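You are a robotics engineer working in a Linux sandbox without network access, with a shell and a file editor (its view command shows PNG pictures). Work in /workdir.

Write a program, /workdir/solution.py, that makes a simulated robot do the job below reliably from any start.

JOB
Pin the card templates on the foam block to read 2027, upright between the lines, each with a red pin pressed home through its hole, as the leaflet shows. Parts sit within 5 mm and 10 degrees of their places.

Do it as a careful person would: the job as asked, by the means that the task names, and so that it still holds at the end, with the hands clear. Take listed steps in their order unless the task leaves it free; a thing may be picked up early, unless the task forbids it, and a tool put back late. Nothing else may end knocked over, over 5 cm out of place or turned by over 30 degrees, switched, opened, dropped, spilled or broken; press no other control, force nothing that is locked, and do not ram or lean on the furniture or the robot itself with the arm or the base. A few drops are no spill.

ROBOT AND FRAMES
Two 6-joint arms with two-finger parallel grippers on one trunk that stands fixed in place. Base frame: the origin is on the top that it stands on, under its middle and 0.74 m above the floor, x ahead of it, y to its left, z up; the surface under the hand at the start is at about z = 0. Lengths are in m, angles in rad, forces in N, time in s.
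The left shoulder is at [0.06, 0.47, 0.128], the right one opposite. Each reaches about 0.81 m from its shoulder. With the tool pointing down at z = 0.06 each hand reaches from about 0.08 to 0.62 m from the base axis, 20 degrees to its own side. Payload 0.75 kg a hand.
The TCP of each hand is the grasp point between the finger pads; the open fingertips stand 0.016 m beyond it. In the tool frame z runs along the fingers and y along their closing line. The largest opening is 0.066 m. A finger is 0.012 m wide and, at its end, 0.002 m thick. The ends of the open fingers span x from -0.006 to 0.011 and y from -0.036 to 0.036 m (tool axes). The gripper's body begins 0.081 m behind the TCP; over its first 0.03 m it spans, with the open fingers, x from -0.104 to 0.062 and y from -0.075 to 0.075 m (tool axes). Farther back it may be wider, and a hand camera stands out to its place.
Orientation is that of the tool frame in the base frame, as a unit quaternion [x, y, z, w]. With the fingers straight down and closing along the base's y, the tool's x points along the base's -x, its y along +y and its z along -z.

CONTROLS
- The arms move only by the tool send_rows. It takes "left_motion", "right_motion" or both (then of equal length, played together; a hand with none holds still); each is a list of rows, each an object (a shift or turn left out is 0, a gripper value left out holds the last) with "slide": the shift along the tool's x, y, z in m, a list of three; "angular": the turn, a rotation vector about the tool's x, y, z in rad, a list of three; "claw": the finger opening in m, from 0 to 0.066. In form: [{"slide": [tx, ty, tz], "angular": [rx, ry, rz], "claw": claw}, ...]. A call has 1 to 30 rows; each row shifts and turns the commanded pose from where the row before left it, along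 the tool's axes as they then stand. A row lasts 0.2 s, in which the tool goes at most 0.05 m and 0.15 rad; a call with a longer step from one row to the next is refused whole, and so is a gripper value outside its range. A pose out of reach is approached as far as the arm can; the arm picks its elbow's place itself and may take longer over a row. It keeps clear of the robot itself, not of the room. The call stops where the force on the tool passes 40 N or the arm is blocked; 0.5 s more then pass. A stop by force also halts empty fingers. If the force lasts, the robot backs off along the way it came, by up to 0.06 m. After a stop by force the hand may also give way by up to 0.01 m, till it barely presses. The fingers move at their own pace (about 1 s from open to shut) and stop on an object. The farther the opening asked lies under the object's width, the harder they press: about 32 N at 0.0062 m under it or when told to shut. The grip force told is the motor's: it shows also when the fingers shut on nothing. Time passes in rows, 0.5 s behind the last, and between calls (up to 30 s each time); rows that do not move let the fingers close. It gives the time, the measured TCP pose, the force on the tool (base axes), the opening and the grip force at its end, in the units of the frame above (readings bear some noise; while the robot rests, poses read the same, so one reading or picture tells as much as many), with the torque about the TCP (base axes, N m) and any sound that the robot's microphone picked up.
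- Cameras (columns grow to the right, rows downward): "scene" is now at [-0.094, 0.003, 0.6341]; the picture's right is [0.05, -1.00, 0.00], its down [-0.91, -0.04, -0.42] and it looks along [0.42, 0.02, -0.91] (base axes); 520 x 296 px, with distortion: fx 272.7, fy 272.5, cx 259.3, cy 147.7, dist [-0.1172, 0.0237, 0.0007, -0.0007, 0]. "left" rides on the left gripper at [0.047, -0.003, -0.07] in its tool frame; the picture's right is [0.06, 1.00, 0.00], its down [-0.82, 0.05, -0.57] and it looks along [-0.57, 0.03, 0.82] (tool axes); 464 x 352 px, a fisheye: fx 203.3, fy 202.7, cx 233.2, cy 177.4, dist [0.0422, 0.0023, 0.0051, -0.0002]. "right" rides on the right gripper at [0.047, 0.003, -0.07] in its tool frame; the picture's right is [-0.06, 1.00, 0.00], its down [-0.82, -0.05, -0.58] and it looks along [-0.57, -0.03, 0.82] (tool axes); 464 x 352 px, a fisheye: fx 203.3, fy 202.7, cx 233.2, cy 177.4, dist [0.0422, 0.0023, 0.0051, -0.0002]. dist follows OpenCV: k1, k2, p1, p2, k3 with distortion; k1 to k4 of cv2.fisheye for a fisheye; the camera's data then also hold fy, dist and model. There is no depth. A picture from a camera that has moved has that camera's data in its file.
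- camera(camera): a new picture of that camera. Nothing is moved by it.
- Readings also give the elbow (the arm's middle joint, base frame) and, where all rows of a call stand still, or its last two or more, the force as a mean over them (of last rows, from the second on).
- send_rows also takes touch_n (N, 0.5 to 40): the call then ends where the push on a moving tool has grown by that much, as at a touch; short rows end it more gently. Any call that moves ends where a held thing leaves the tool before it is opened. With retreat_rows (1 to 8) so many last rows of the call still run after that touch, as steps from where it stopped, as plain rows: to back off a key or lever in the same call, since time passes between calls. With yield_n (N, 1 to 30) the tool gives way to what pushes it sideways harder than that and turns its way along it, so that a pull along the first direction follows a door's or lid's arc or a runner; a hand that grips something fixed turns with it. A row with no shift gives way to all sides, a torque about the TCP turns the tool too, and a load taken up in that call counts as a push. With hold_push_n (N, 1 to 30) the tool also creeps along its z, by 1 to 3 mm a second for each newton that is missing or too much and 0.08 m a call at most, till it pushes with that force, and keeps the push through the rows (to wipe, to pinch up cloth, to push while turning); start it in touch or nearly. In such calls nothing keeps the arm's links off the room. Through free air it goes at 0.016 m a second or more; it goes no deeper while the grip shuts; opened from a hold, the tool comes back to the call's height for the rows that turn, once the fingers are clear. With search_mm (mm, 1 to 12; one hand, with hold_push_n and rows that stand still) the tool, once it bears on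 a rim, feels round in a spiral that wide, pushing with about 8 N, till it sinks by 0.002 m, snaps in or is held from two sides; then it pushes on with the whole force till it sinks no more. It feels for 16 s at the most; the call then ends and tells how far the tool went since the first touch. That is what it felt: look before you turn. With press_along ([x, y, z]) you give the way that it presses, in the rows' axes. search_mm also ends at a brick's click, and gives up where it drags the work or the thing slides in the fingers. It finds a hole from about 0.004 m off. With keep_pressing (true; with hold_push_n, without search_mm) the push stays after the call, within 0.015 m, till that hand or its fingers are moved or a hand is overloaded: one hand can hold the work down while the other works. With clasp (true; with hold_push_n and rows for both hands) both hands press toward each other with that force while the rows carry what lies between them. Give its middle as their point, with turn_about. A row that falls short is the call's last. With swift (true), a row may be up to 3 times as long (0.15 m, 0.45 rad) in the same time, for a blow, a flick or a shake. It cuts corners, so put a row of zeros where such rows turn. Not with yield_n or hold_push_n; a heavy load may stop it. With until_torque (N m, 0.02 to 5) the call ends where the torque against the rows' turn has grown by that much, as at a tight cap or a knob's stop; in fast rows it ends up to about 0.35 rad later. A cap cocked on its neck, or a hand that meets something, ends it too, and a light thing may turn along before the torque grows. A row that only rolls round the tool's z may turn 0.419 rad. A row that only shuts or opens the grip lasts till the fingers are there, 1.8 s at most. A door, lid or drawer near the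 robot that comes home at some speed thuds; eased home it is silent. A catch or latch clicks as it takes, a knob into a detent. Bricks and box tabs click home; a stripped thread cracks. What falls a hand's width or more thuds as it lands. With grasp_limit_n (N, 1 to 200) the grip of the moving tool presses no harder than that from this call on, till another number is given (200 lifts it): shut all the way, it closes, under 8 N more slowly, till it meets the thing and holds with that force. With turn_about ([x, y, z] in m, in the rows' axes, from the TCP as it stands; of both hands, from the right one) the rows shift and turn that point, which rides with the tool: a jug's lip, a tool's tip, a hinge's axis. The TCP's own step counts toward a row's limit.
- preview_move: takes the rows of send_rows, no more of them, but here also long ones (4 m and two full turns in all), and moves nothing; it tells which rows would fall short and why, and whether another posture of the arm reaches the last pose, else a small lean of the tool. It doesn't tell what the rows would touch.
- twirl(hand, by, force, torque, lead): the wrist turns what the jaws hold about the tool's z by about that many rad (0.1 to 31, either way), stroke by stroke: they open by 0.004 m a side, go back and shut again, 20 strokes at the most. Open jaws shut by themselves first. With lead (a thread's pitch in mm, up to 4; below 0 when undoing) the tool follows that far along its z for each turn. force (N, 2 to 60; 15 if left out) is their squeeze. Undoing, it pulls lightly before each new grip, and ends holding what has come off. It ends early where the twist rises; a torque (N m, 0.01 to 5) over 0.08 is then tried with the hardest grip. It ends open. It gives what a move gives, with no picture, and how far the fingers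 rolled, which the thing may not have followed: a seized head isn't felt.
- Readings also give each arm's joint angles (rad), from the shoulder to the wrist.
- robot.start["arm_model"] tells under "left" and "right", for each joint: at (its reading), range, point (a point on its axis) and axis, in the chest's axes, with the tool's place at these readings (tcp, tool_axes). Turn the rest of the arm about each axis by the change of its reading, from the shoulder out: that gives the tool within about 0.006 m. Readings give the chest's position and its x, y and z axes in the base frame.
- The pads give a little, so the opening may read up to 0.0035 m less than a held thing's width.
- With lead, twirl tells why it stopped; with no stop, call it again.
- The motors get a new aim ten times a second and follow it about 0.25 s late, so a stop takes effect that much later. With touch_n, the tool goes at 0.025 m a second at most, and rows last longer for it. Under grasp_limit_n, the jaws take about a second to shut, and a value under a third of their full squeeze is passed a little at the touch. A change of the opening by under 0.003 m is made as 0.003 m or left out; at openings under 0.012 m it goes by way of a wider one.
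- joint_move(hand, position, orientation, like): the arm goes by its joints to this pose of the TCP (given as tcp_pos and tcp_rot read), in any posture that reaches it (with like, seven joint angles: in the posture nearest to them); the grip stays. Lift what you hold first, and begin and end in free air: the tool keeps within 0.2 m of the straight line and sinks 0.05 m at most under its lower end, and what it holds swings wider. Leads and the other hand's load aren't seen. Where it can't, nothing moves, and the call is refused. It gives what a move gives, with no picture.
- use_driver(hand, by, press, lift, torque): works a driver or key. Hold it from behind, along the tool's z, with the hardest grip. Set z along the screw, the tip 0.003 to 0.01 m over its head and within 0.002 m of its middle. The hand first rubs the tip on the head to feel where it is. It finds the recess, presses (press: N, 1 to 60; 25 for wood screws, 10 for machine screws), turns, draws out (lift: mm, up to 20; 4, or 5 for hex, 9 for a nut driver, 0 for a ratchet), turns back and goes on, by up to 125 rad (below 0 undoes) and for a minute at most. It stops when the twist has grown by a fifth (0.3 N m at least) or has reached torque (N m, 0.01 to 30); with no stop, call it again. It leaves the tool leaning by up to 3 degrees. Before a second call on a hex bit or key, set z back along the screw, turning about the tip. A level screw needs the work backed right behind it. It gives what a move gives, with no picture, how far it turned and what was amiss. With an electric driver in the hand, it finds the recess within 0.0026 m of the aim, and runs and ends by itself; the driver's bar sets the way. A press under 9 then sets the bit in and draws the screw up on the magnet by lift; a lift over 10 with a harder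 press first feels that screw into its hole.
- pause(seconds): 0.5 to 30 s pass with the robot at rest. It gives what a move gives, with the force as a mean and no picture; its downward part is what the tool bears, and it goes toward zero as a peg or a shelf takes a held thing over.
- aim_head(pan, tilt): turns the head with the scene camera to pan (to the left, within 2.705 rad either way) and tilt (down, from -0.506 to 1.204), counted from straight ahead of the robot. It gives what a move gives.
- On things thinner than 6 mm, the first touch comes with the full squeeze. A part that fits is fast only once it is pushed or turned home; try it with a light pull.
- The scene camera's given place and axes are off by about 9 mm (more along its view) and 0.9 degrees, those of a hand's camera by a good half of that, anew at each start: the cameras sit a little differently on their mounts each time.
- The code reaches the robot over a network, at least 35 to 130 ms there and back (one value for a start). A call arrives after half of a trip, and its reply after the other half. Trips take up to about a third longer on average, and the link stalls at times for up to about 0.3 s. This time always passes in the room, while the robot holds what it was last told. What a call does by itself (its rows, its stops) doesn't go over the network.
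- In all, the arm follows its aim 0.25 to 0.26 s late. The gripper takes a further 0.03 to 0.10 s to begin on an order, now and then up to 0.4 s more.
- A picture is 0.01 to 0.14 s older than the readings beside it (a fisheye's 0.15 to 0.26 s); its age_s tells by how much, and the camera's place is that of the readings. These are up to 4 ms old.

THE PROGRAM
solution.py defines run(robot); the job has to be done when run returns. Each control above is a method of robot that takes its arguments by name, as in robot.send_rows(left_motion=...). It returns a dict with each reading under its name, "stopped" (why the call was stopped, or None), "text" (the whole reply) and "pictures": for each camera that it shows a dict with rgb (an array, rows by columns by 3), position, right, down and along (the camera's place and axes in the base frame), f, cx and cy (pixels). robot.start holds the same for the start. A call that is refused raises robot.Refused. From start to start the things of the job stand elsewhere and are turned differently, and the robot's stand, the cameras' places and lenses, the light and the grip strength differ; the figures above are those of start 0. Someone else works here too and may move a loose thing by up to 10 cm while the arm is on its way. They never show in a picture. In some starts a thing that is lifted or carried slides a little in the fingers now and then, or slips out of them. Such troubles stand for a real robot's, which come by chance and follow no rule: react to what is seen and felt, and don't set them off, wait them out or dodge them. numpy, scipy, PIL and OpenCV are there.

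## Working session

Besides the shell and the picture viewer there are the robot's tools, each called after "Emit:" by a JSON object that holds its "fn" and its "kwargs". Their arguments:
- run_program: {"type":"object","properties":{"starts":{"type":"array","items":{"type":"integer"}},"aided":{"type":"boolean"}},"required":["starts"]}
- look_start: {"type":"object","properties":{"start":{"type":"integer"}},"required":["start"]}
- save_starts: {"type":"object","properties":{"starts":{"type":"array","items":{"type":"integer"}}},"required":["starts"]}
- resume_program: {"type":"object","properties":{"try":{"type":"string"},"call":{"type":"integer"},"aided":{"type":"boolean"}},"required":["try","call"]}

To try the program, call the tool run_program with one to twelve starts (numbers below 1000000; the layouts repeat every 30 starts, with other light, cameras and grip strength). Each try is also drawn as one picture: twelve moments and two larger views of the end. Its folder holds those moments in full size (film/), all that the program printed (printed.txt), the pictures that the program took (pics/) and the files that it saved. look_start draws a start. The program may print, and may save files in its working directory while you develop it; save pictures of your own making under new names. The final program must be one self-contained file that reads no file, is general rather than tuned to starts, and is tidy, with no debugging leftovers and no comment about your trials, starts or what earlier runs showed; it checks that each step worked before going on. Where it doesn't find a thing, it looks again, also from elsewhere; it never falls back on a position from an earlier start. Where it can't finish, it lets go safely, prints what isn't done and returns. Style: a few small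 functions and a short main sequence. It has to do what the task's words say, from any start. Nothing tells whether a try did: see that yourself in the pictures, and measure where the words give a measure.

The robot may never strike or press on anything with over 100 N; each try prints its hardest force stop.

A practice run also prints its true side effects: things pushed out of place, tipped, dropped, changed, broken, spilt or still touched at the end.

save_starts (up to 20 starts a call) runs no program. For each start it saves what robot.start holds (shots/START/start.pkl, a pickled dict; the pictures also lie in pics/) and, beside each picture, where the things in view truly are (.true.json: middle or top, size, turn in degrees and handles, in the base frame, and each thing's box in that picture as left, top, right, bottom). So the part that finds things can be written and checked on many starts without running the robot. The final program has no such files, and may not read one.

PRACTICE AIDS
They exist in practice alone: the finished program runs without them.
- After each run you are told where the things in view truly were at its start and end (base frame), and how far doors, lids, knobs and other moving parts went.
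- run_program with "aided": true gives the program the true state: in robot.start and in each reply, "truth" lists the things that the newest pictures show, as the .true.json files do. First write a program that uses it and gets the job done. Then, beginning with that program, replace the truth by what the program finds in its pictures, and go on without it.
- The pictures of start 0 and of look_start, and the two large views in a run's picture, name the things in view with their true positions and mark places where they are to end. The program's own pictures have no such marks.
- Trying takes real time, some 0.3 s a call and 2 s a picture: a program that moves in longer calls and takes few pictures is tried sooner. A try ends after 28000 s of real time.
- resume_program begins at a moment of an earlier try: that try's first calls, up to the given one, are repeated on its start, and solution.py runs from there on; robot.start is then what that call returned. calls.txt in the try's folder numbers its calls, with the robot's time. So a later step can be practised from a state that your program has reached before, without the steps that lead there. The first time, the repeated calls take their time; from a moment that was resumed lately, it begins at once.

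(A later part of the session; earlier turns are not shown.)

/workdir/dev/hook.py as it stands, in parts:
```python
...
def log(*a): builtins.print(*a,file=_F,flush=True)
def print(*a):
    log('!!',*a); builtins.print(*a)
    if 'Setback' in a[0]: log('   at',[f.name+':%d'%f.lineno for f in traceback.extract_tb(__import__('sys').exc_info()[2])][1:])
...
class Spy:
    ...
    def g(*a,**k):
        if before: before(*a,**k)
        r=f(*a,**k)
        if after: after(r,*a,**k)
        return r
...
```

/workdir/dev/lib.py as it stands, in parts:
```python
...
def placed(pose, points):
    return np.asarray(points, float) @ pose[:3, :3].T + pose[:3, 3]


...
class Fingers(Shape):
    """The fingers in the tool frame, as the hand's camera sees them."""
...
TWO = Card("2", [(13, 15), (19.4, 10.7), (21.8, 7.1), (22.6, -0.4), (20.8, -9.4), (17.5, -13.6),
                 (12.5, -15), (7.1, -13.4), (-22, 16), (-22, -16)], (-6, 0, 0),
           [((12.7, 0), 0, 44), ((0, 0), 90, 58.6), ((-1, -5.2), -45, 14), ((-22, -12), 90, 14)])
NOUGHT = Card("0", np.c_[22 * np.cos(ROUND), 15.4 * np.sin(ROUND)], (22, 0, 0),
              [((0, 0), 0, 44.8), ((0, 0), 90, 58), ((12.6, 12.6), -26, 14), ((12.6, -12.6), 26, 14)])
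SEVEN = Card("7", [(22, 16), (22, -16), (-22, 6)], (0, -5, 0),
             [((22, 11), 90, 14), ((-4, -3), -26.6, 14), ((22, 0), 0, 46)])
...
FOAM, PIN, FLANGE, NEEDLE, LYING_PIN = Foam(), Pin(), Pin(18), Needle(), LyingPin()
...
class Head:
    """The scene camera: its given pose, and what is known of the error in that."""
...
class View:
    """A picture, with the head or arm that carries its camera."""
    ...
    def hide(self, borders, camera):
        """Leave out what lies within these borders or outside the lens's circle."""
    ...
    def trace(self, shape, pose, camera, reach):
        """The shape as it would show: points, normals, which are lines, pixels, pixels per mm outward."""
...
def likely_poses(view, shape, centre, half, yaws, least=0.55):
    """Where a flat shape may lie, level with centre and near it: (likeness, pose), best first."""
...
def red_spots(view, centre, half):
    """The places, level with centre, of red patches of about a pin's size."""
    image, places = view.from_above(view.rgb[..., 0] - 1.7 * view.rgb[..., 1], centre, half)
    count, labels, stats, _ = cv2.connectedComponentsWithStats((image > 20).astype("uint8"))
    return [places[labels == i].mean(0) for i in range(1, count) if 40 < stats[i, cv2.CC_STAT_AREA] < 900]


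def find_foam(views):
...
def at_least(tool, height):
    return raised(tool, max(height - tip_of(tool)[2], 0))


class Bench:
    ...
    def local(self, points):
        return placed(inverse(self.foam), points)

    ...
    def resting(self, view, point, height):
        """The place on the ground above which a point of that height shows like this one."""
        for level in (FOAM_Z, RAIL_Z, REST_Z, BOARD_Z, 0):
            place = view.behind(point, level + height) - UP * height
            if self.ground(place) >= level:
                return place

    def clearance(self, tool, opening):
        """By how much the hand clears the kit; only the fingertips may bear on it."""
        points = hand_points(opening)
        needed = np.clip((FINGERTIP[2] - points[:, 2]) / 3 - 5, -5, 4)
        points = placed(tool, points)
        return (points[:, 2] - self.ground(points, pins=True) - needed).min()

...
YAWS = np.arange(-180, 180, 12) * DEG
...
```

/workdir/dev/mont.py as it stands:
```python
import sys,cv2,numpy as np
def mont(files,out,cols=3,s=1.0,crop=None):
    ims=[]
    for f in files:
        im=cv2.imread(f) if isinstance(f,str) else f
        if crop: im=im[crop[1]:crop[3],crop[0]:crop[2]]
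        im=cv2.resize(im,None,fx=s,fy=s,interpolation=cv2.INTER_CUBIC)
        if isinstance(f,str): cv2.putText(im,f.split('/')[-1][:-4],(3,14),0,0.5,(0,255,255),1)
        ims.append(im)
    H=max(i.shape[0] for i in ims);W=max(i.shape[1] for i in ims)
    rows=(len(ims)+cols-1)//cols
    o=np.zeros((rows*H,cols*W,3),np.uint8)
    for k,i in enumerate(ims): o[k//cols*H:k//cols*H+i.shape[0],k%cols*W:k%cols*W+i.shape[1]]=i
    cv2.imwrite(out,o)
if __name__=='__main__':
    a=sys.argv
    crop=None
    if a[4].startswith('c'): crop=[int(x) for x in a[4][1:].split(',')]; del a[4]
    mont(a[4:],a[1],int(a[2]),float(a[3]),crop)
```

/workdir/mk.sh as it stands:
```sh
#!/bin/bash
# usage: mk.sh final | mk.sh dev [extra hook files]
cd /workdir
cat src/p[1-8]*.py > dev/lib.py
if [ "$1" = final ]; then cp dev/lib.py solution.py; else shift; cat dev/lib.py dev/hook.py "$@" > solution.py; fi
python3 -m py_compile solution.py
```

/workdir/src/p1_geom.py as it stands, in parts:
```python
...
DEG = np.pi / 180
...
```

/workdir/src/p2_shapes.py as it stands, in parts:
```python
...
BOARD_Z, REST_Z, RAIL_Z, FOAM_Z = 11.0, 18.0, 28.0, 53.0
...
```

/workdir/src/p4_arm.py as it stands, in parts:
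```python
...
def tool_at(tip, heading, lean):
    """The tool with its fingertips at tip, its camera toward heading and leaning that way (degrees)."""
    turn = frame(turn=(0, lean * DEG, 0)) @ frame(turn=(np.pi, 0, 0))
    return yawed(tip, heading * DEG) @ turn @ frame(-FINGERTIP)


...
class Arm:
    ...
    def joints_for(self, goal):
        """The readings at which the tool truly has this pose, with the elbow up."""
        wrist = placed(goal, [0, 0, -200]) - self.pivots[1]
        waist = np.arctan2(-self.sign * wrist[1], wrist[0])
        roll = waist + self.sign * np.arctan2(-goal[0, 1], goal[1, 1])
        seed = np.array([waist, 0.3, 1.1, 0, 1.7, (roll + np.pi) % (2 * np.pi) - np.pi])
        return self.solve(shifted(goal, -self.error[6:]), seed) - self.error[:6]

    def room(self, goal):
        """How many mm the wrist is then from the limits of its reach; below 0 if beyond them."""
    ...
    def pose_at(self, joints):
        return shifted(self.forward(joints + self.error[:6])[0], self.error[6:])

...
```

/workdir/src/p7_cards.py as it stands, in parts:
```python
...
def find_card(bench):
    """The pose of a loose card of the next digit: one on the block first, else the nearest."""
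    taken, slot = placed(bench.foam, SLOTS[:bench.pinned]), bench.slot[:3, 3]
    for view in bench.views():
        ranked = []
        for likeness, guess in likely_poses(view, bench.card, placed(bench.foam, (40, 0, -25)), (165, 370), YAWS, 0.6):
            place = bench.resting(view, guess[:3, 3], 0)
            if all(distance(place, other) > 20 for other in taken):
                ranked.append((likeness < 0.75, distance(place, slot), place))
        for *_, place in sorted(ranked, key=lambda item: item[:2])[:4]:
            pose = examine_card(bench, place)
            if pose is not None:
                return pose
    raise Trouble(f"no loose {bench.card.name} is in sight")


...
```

```bash
cd /workdir/dev; cat > replay.py <<'E'
import sys,pickle,glob,copy; sys.path.insert(0,'/workdir/dev')
from lib import *
from mont import mont
np.set_printoptions(precision=2,suppress=True,linewidth=200)
def load(run,start='*'): return pickle.load(open(glob.glob('/workdir/runs/%03d_start%s'%(run,start))[0]+'/log.pkl','rb'))
def view(L,i):
    st=L[i]['state']; o=object.__new__(Head if 'given' in st else Arm); o.__dict__.update(copy.deepcopy(st)); o.reply=L[i]['reply']; o.load=None
    v=View(L[i]['pic'],o)
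    if 'given' not in st: v.hide(Fingers(o.opening).borders,o.mount)
    return v
def bench_of(L,i):
    b=object.__new__(Bench); b.foam=L[i].get('foam'); b.pinned=L[i].get('pinned',0); b.setbacks=0; return b
def show(p):
    if p is None: return 'None'
    return '(%.1f %.1f %.1f | %.1f %.1f %.1f)'%(*p[:3,3],*Rotation.from_matrix(p[:3,:3]).as_euler('xyz',degrees=True))
def crop(v,items,half=36,s=6,centre=None):
    cam=v.camera; px=[v.trace(sh,p,cam,1.5)[3] for sh,p in items]
    c=np.round(px[0].mean(0) if centre is None else centre).astype(int)-half
    im=cv2.warpAffine(v.lens['rgb'][...,::-1].copy(),np.array([[s,0,-c[0]*s],[0,s,-c[1]*s]],float),(2*half*s,)*2,flags=cv2.INTER_CUBIC)
    for q,col in zip(px,[(0,255,0),(255,255,0),(255,0,255)]):
        for u in np.round((q-c)*s).astype(int): cv2.circle(im,tuple(u.tolist()),1 if s>3 else 0,col,-1)
    return im
E
ls ../runs/022_start7/pics | grep scene; cat > q5.py <<'E'
from replay import *
import json,time
for d in sorted(glob.glob('/workdir/runs/022_*'))[:]:
    for f in sorted(glob.glob(d+'/pics/*scene.png'))[1:]:
        p=json.load(open(f[:-3]+'json')); p['rgb']=cv2.imread(f)[...,::-1]
        if 'f' not in p: print(p.keys())
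        v=View(p,Head(p)); t=time.time()
        try: foam=find_foam([v])
        except Trouble: print(d[-7:],f[-13:],'NO FOAM',v.match); continue
        b=object.__new__(Bench); b.foam=foam; b.pinned=0; o=[d[-7:],f[-13:-10],'m%.2f'%v.match]
        for card in (TWO,NOUGHT,SEVEN):
            o.append(card.name+':'+' '.join('%.2f(%d,%d)'%(l,*b.local(b.resting(v,g[:3,3],0))[:2]) for l,g in likely_poses(v,card,placed(foam,(40,0,-25)),(165,370),YAWS,0.6)[:4]))
        o.append(' '.join('(%d,%d,%d)'%tuple(b.local(b.resting(v,s,8))) for s in red_spots(v,placed(foam,(30,0,-16)),(170,400))))
        print(*o,'%.0fs'%(time.time()-t),flush=True)
E
timeout 500 python3 q5.py | cut -c1-330 | head -16
```

```text
000_scene.json
000_scene.png
008_scene.json
008_scene.png
333_scene.json
333_scene.png
start10 008 m0.82 2:0.87(9,257) 0.83(114,182) 0:0.90(9,182) 7:0.86(113,258) 0.70(6,260) 0.69(110,185) 0.63(9,190) (24,-271,-25) (24,-243,-25) (24,-215,-25) (24,-187,-25) 3s
start10 284 m0.62 2:0.86(0,-31) 0.83(0,95) 0.60(8,-93) 0:0.85(-1,31) 7:0.92(5,-92) 0.74(-2,-29) 0.70(-2,98) 0.66(4,23) (-4,94,0) (-3,-33,0) (23,-186,-24) (23,31,0) 3s
start10 287 m0.62 2:0.86(0,-31) 0.83(0,95) 0.61(8,-93) 0:0.84(-1,31) 7:0.91(5,-92) 0.74(-2,-28) 0.71(-2,98) 0.67(4,23) (-4,94,0) (-4,-32,0) (23,-186,-24) (22,31,0) 3s
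start11 009 m0.52 2:0.90(11,261) 0.89(114,184) 0.61(118,258) 0:0.93(11,184) 7:0.89(113,260) 0.72(8,264) 0.71(111,187) 0.64(14,194) (27,-191,-24) (27,-277,-24) (28,-248,-24) (28,-220,-24) 3s
start12 009 m0.99 2:0.90(10,255) 0.88(113,179) 0.62(117,253) 0:0.92(10,179) 7:0.89(113,254) 0.72(7,258) 0.70(110,182) 0.62(10,188) (23,-269,-24) (23,-241,-24) (23,-213,-24) (23,-185,-24) 3s
start12 336 m0.76 2:0.86(0,-31) 0.84(0,93) 0.61(3,-94) 0:0.81(0,29) 7:0.90(0,-93) 0.72(-2,-28) 0.72(-1,86) 0.66(6,21) (-5,-31,0) (-4,93,0) (1,-99,0) (22,31,0) 3s
start13 008 m0.91 2:0.92(10,256) 0.92(113,180) 0.62(117,254) 0:0.94(10,180) 7:0.92(113,256) 0.72(111,182) 0.72(7,259) 0.63(10,189) (22,-270,-24) (22,-241,-24) (22,-214,-24) (22,-185,-24) 3s
start13 333 m0.68 2:0.85(1,94) 0.84(0,-31) 0.61(3,-95) 0:0.83(0,30) 7:0.90(0,-93) 0.73(-2,-38) 0.71(0,88) 0.67(6,22) (-4,-31,0) (-4,94,0) (1,-99,0) (22,31,0) 3s
start14 009 m0.59 2:0.91(10,256) 0.89(114,180) 0.61(117,254) 0:0.92(10,180) 7:0.90(113,255) 0.72(110,183) 0.72(7,259) 0.62(9,172) (22,-267,-25) (22,-239,-25) (22,-212,-25) (22,-184,-25) 3s
start14 097 m0.60 2:0.89(0,92) 0.89(113,180) 0.60(117,254) 0:0.92(10,180) 7:0.89(113,256) 0.72(-1,84) 0.72(110,183) 0.63(-80,0) (22,-240,-25) (22,-212,-25) (22,-184,-25) (11,107,0) 3s
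start14 332 m0.53 2:0.91(0,-30) 0.88(0,92) 0.62(2,-95) 0:0.86(0,29) 7:0.93(0,-94) 0.74(-1,-28) 0.72(0,84) 0.68(5,20) (-5,-31,0) (0,-99,0) (11,107,0) (22,30,0) 3s
_start5 009 m0.78 2:0.92(9,258) 0.91(114,182) 0.61(118,257) 0:0.93(10,182) 7:0.91(114,258) 0.72(7,261) 0.71(111,185) 0.63(11,190) (23,-269,-24) (23,-185,-24) (23,-241,-24) (23,-213,-24) 3s
_start5 336 m0.70 2:0.87(0,-31) 0.86(0,95) 0.62(2,-95) 0:0.83(0,29) 7:0.91(0,-93) 0.73(-2,-39) 0.72(-2,88) 0.67(5,21) (-5,93,0) (-4,-32,0) (1,-99,0) (22,31,0) 3s
_start6 009 m0.61 2:0.92(9,258) 0.91(113,182) 0.62(117,256) 0:0.94(9,182) 7:0.91(113,258) 0.72(6,261) 0.72(110,185) 0.63(10,173) (23,-270,-25) (23,-241,-25) (23,-214,-25) (23,-186,-25) 3s
_start6 025 m0.61 2:0.92(9,258) 0.91(113,182) 0.62(116,257) 0:0.94(9,182) 7:0.91(113,258) 0.72(6,261) 0.72(110,185) 0.63(10,173) (23,-270,-25) (22,-241,-25) (23,-214,-25) (23,-186,-25) 3s
_start6 268 m0.54 2:0.92(10,259) 0.85(0,-31) 0:0.83(-1,30) 7:0.72(7,261) 0.71(-1,-37) 0.69(0,-79) 0.67(6,22) (-4,-31,0) (1,-98,0) (23,-267,-25) (22,31,0) 3s
```

```bash
cd /workdir; python3 - <<'E'
import sys; sys.path.insert(0,'dev'); from ed import sub
sub('src/p7_cards.py','ranked.append((likeness < 0.75, distance','ranked.append((likeness < 0.77 and place[2] < FOAM_Z - 1, distance')
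E
./mk.sh dev
```

```text
(no output)
```

Emit:
{"fn": "run_program", "kwargs": {"starts": [11,30], "aided": true}}

```text
start 11: the program ran to its end; ended at 329 s after 212 calls; force stops 0; side effects: none; picture: runs/023_start11/film.png
truly, at the start (base frame, m): punched card two middle [0.245, 0.132, 0.019], turned -90.0 degrees; punched card nought middle [0.141, 0.132, 0.019], turned -90.0 degrees; punched card two middle [0.141, 0.208, 0.019], turned -90.0 degrees; punched card seven middle [0.245, 0.208, 0.019], turned -90.0 degrees; red push pin middle [0.153, -0.236, 0.029], turned -90.0 degrees; red push pin middle [0.153, -0.264, 0.029], turned -90.0 degrees; red push pin middle [0.153, -0.292, 0.029], turned -90.0 degrees; red push pin middle [0.153, -0.32, 0.029], turned -90.0 degrees; template work board middle [0.193, -0.05, 0.014], turned -90.0 degrees; ruled foam block middle [0.131, -0.05, 0.032], turned -90.0 degrees; template leaflet middle [0.458, -0.123, 0.133], turned -90.0 degrees
truly, at the end (base frame, m): punched card two middle [0.131, 0.044, 0.054], turned -89.0 degrees; punched card nought middle [0.13, -0.021, 0.054], turned -88.0 degrees; punched card two middle [0.231, -0.054, 0.012], turned -89.0 degrees; punched card seven middle [0.245, 0.208, 0.019], turned -90.0 degrees; red push pin middle [0.153, -0.236, 0.029], turned -90.0 degrees; red push pin middle [0.153, -0.264, 0.029], turned -90.0 degrees; red push pin middle [0.152, -0.019, 0.056], turned -126.0 degrees; red push pin middle [0.124, 0.044, 0.056], turned -97.0 degrees; template work board middle [0.193, -0.05, 0.014], turned -90.0 degrees; ruled foam block middle [0.13, -0.051, 0.032], turned -90.0 degrees; template leaflet middle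 [0.458, -0.123, 0.133], turned -90.0 degrees
Setback at digit 3: the left hand fell short of its aim.
Setback at digit 3: the left hand cannot reach there.
Setback at digit 3: the left hand cannot reach there.
Setback at digit 3: the left hand cannot reach there.
Setback at digit 3: the left hand cannot reach there.
Setback at digit 3: the left hand cannot reach there.
Setback at digit 3: the left hand cannot reach there.
Setback at digit 3: the left hand cannot reach there.
Setback at digit 3: the left hand cannot reach there.
Setback at digit 3: the left hand cannot reach there.
Trouble in taking the left hand aside: the left hand cannot reach there.
Trouble in taking the left hand aside: the left hand cannot reach there.
Trouble in taking the left hand aside: the left hand cannot reach there.
Not done: the digits 2, 7 are not pinned.

start 30: the program ran to its end; ended at 566 s after 371 calls; force stops 0; side effects: none; picture: runs/023_start30/film.png
truly, at the start (base frame, m): punched card two middle [0.245, 0.182, 0.019], turned -90.0 degrees; punched card nought middle [0.141, 0.182, 0.019], turned -90.0 degrees; punched card two middle [0.141, 0.258, 0.019], turned -90.0 degrees; punched card seven middle [0.245, 0.258, 0.019], turned -90.0 degrees; red push pin middle [0.153, -0.186, 0.029], turned -90.0 degrees; red push pin middle [0.124, -0.213, 0.017], turned 16.0 degrees; red push pin middle [0.153, -0.242, 0.029], turned -90.0 degrees; red push pin middle [0.153, -0.27, 0.029], turned -90.0 degrees; template leaflet middle [0.446, -0.014, 0.133], turned -91.0 degrees; template work board middle [0.193, 0.0, 0.014], turned -90.0 degrees; ruled foam block middle [0.131, 0.0, 0.032], turned -90.0 degrees
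truly, at the end (base frame, m): punched card two middle [0.132, 0.094, 0.054], turned -89.0 degrees; punched card nought middle [0.133, 0.031, 0.054], turned -88.0 degrees; punched card two middle [0.132, -0.03, 0.054], turned -88.0 degrees; punched card seven middle [0.133, -0.093, 0.054], turned -91.0 degrees; red push pin middle [0.126, -0.031, 0.056], turned -101.0 degrees; red push pin middle [0.132, -0.099, 0.056], turned -21.0 degrees; red push pin middle [0.154, 0.032, 0.056], turned -104.0 degrees; red push pin middle [0.126, 0.095, 0.056], turned -102.0 degrees; ruled foam block middle [0.132, 0.001, 0.032], turned -90.0 degrees; template work board middle [0.193, 0.0, 0.014], turned -90.0 degrees; template leaflet middle [0.446, -0.014, 0.133], turned -91.0 degrees
All four digits are pinned.
```

```bash
cd /workdir; grep -vE "^    v" runs/023_start11/log.txt | sed -n '/SLOT 2/,$p' | head -20 | cut -c1-220; echo; grep -vE "^    v.*m=0.[3-9]. \(|^    v.*m=1" runs/023_start30/log.txt | cut -c1-200
```

```text
SLOT 2 call 174 t 250
  found card (14.6 256.8 -35.0 | 0.0 0.0 -0.4)
  pick left 2 w 44 h0 l10 call 182
  miss [ 0.1 -0.   0.2] F [0.1 0.1 2.5]
  grip 43.0 9.2
  place tilt 8 h0 l17 call 196
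  #205 left hand out of reach, approached as far as the arm can: row 1 (row 1: the arm would meet the robot's body; short by 0.008 m and 0.0 rad)
!! Setback at digit 3: the left hand fell short of its aim.
   at ['g:1208', 'lay_card:952', 'g:1208', 'place_card:940', 'descend:614', 'slide:604', 'drive:597', 'send:1198', 'send:588']
!! Setback at digit 3: the left hand cannot reach there.
   at ['orient:830', 'find_foam:677', 'scenes:795', 'park:780', 'travel:761', 'joints_for:533', 'solve:525']
!! Setback at digit 3: the left hand cannot reach there.
   at ['orient:830', 'find_foam:677', 'scenes:795', 'park:780', 'travel:761', 'joints_for:533', 'solve:525']
!! Setback at digit 3: the left hand cannot reach there.
   at ['orient:830', 'find_foam:677', 'scenes:795', 'park:780', 'travel:761', 'joints_for:533', 'solve:525']
!! Setback at digit 3: the left hand cannot reach there.
   at ['orient:830', 'find_foam:677', 'scenes:795', 'park:780', 'travel:761', 'joints_for:533', 'solve:525']
!! Setback at digit 3: the left hand cannot reach there.
   at ['orient:830', 'find_foam:677', 'scenes:795', 'park:780', 'travel:761', 'joints_for:533', 'solve:525']
!! Setback at digit 3: the left hand cannot reach there.

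SLOT 0 call 13 t 29
  found card (112.4 173.1 -41.7 | 0.0 0.0 -0.5)
  pick left 2 w 44 h0 l20 call 19
  miss [ 0.1 -0.2 -0.8] F [0.1 0.4 2.6]
  grip 42.9 8.3
  inhand shift (1.4 -0.1 0.8 | 0.3 0.7 0.4) 42.9
  place tilt 0 h0 l19 call 33
 RESULT card 0 [ 0.5 -0.5] yaw 0.7 True
  found Pin (24.4 -270.1 -39.5 | 0.0 0.0 0.1)
  pick right Pin w 11.5 h-25 l29 call 53
  miss [ 0.5 -0.2  0.3] F [-0.1  1.3  1.4]
  grip 11.3 22.0
  two-view (-1.3 -0.0 -0.5 | -0.0 1.3 -0.0) tip [-2.5  2.4 11. ] tilt 0.8 [1]
  two-view (0.1 -0.2 -0.2 | -0.4 -0.8 -0.0) tip [ 0.1 -0.2  5.5] tilt 0.4 [0]
  two-view (-0.2 0.1 -0.0 | 0.2 0.4 0.0) tip [ 0.1 -0.2  4.1] tilt 0.5 [0]
  push h-34 l27 [ 1.1 -0.8  1.5] 3:[ 1.  -1.1 -1.9]3 6:-8.1/8 8:-13.6/9* 10:-18.2/10 0:[  0.5  -0.7 -16.7]7 True
 RESULT pin 0 [  0.   -0.1 -13. ] m 0.80
SLOT 1 call 92 t 130
  found card (8.6 182.1 -35.0 | 0.0 -0.0 -0.6)
  pick left 0 w 14 h-26 l20 call 100
  miss [ 0.2 -0.5  3.4] F [ 2.   0.9 14.7]
  grip 12.8 9.0
  inhand shift (1.1 1.0 -0.3 | 0.2 0.8 -3.5) 12.8
  place tilt 0 h-21 l19 call 114
 RESULT card 1 [1.1 0.2] yaw 1.5 True
  found Pin (27.0 -244.8 -39.5 | 0.0 -0.0 0.1)
  pick right Pin w 11.5 h-25 l29 call 134
  miss [ 1.3  0.4 -0.1] F [-0.6 -0.2  2.5]
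  grip 11.3 21.7
  two-view (-1.9 0.9 -1.4 | -0.3 -0.7 0.0) tip [-1.2  3.8  9.9] tilt 0.5 [1]
  two-view (-0.5 0.1 0.1 | 0.4 1.5 0.0) tip [-0.2  0.7  4.2] tilt 0.9 [1]
  two-view (0.2 0.0 0.1 | 0.2 -0.2 0.0) tip [1.2 0.3 4.4] tilt 0.8 [1]
  push h-35 l30 [ 0.8 -0.4  0.6] 3:[ 1.1 -0.4 -1.4]4 6:-6.2/4 8:-8.9/8 10:-15.3/6* 0:[  1.2  -0.1 -15.7]8 True
 RESULT pin 1 [ -0.1  -0.1 -13.2] m 0.89
SLOT 2 call 173 t 237
  found card (10.4 257.0 -35.1 | 0.0 0.0 -0.3)
  pick left 2 w 44 h0 l20 call 181
  miss [ 0.1 -0.2 -0.4] F [ 0.7 -0.8  2.5]
  grip 42.9 10.2
  inhand shift (1.0 0.0 1.1 | 0.5 -0.5 -0.5) 42.9
  place tilt 0 h0 l20 call 195
 RESULT card 2 [-0.2  1.1] yaw 0.6 True
  found Pin (26.0 -187.3 -39.5 | 0.0 -0.0 0.1)
  pick right Pin w 11.5 h-25 l29 call 215
  miss [0.9 0.7 0.6] F [0.5 0.7 1.7]
  grip 11.3 22.2
  two-view (-2.2 1.0 -0.2 | 0.2 1.3 -0.0) tip [-1.9  4.3  9.1] tilt 1.2 [1]
  two-view (0.0 0.1 -0.1 | 0.0 -0.2 0.0) tip [-0.8  1.7  7.4] tilt 1.1 [1]
  two-view (0.3 -0.1 0.1 | -0.2 -0.4 -0.0) tip [-0.1  0.9  2.6] tilt 0.7 [1]
  push h-35 l29 [ 0.1  0.4 -0.6] 3:[ 0.2  0.2 -2.7]4 6:-5.9/6 8:-8.5/6 10:-13.3/7* 11:-18.0/10 0:[  0.3  -0.3 -13.7]12 True
 RESULT pin 2 [ -0.4   0.  -12.9] m 0.90
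SLOT 3 call 255 t 348
  found card (114.1 252.8 -35.0 | 0.0 -0.0 -0.2)
  pick left 7 w 14 h89 l34 call 263
  miss [ 0.1 -0.4  2. ] F [-2.   7.  12.5]
  grip 13.6 8.4
  place tilt 12 h89 l34 call 277
 RESULT card 3 [-1.1  0.4] yaw 1.1 True
  found LyingPin (-11.2 -215.7 -42.0 | 0.0 -0.0 16.3)
     true pin [125 -32  56] -102 0; pin [ 124 -213   17] 16 90; pin [153  31  56] -105 0; pin [125  94  56] -104 0; block [131  -1  32] -90 0
  pick right LyingPin w 12 h16 l19 call 297
  miss [-0.   0.6 -0. ] F [-0.6  0.7  2.5]
  grip 11.3 21.3
  pick right LyingPin w 11.5 h86 l25 call 325
  miss [-0.3 -0.2 -2. ] F [-0.8 -0.3  2. ]
  grip 11.3 21.8
    v112 r Needle m=0.30 NONE (130.2 -91.9 63.0 | 0.2 -0.1 -34.7) cam [0. 0. 0.] [0. 0. 0.]
    v113 l Needle m=0.06 NONE (128.6 -90.9 63.1 | -0.1 -0.2 -34.7) cam [0. 0. 0.] [0. 0. 0.]
  two-view (-2.2 0.3 -0.5 | -0.0 -0.7 0.0) tip [-2.5  3.5 10.1] tilt 0.2 [2]
  two-view (0.6 -2.4 -0.0 | -4.3 -0.7 -0.0) tip [-2.  -0.4  5.2] tilt 4.4 [2]
  two-view (-0.1 0.3 0.1 | -0.2 -0.9 -0.1) tip [-1.9 -0.3  2.7] tilt 5.2 [2]
  push h-35 l65 [-1.5  0.1 -0.1] 3:[-0.6  0.  -2.3]4 6:-6.6/3 8:-9.1/8 10:-13.9/8* 11:-17.2/10 0:[ -0.2  -0.5 -16.6]8 True
 RESULT pin 3 [  0.1   0.  -12.5] m 0.80
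!! All four digits are pinned.
END cpu 27 views 119 t 566
```

View /workdir/runs/023_start30/film.png

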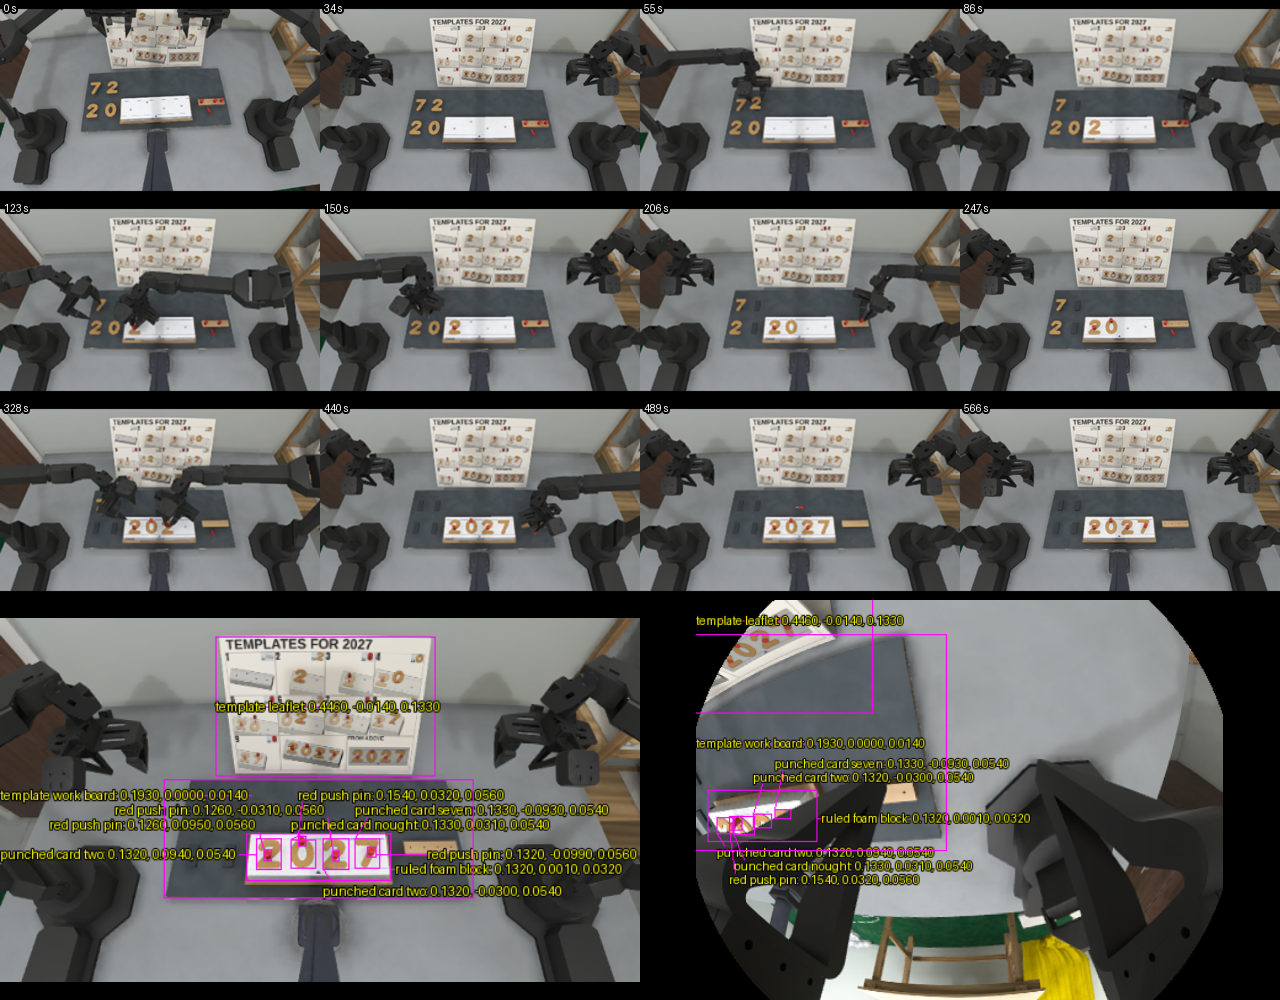

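```bash
cd /workdir/dev; cat prev.py | head -30; cat > q6.py <<'E'
from replay import *
S=pickle.load(open('/workdir/runs/023_start11/sends.pkl','rb'))
for s in S[-12:]: print(s['n'],s['side'],s['aim']/DEG,s['joints']/DEG,show(s['pose']))
L=load(23,11); b=bench_of(L,len(L)-1); arm=view(L,len(L)-1).owner; arm.joints=S[-1]['joints']; print(arm.error[:6]/DEG,arm.error[6:],arm.limits/DEG,arm.pivots)
goal=tool_at((250,340,170),0,0)
for h in (100,125,155):
    ends=[arm.joints_for(at_least(t,h)) for t in (arm.pose,goal)]
    print(h,arm.room(at_least(arm.pose,h)),[int(b.clearance(arm.pose_at(j),66)) for j in np.linspace(*ends,12)])
E
python3 q6.py 2>&1 | cut -c1-200 | tail -32
```

```text
import pickle,sys,re,collections
L=pickle.load(open(sys.argv[1],'rb'))
T=collections.OrderedDict()
for h,lean,yaw,y,t in L:
    if 'short' not in t: s='ok'
    else:
        m=re.findall(r'short by ([\d.]+) m and ([\d.]+) rad',t)
        s=('B' if "robot's body" in t else 'J' if 'joint' in t else '?')+(f'{float(m[-1][0])*1000:.0f}/{float(m[-1][1]):.1f}' if m else '')
    T.setdefault((h,lean,yaw),[]).append(s)
for k,v in T.items(): print(f'{k[0]:5s} {k[1]:3d} {k[2]:5d}',' '.join(f'{s:9s}' for s in v))
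print(L[0][-1])
200 left [  76.91   53.19   31.22   13.43   99.02 -101.73] [  76.49   56.94   22.99   13.42  104.44 -100.81] (145.1 -90.4 100.9 | -179.0 17.4 -0.3)
202 left [  77.3    49.63   42.04   13.14   91.87 -103.05] [  76.54   56.21   26.14   13.32  102.54 -101.27] (144.4 -89.0 92.2 | -178.7 17.5 0.0)
203 left [  77.67   47.29   49.56   12.96   86.75 -103.88] [  76.62   52.81   35.     13.09   97.33 -102.44] (142.2 -83.8 80.3 | -178.5 17.6 0.4)
205 left [  78.03   49.33   48.52   12.98   86.3  -103.61] [  76.62   52.69   35.87   13.07   96.58 -102.5 ] (142.6 -84.0 77.2 | -178.6 17.5 0.5)
206 left [ 76.62  56.24  21.92  13.59 107.01 -99.98] [  76.63   54.31   23.09   13.24  106.76 -100.73] (143.6 -82.9 126.8 | -179.5 17.0 -1.0)
207 left [  66.31   60.75   14.83   13.36  112.84 -107.52] [  66.58   56.72   20.56   13.32  110.06 -108.06] (237.2 -55.3 116.7 | -178.7 17.9 1.3)
208 left [  66.31   57.2    32.01   11.89   99.3  -112.49] [  66.56   56.19   32.28   12.42   99.05 -112.44] (240.1 -61.0 61.0 | -179.3 17.8 0.2)
209 left [  66.19   59.04   35.51   11.76   95.23 -113.51] [  66.62   57.34   35.42   12.16   95.19 -113.62] (240.4 -61.8 32.8 | -179.0 17.8 0.2)
210 left [  66.18   57.7    36.87   11.74   94.09 -113.76] [  66.58   57.41   35.98   12.16   94.83 -113.77] (240.4 -60.8 29.3 | -178.7 17.9 0.2)
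211 left [  66.18   57.7    36.87   11.74   94.09 -113.76] [  66.53   56.96   37.02   12.32   93.85 -113.99] (240.4 -61.2 28.4 | -179.2 17.9 0.2)
212 left [  66.18   57.36   31.66   11.86   99.01 -112.68] [  66.5    57.5    31.77   12.21   99.27 -113.17] (241.2 -59.8 50.6 | -178.5 18.0 -0.2)
[-0.2  -0.36  1.18  3.7  -0.64  0.18] [ 7.45 -0.46 -0.13] [[-175.  175.]
 [-104.   70.]
 [   2.  178.]
 [-175.  175.]
 [-105.  126.]
 [-175.  175.]] [[ 60.2 470.1  80. ]
 [ 60.2 470.1 128. ]
 [162.9 266.6 332. ]
 [247.7  98.6 399.7]
 [290.1  14.6 433.5]
 [288.9  16.7 328.8]]
Traceback (most recent call last):
  File "/workdir/dev/q6.py", line 7, in <module>
    ends=[arm.joints_for(at_least(t,h)) for t in (arm.pose,goal)]
          ~~~~~~~~~~~~~~^^^^^^^^^^^^^^^
  File "/workdir/dev/lib.py", line 533, in joints_for
    return self.solve(shifted(goal, -self.error[6:]), seed) - self.error[:6]
           ~~~~~~~~~~^^^^^^^^^^^^^^^^^^^^^^^^^^^^^^^^^^^^^^
  File "/workdir/dev/lib.py", line 525, in solve
    raise Trouble(f"the {self.side} hand cannot reach there")
lib.Trouble: the left hand cannot reach there
```

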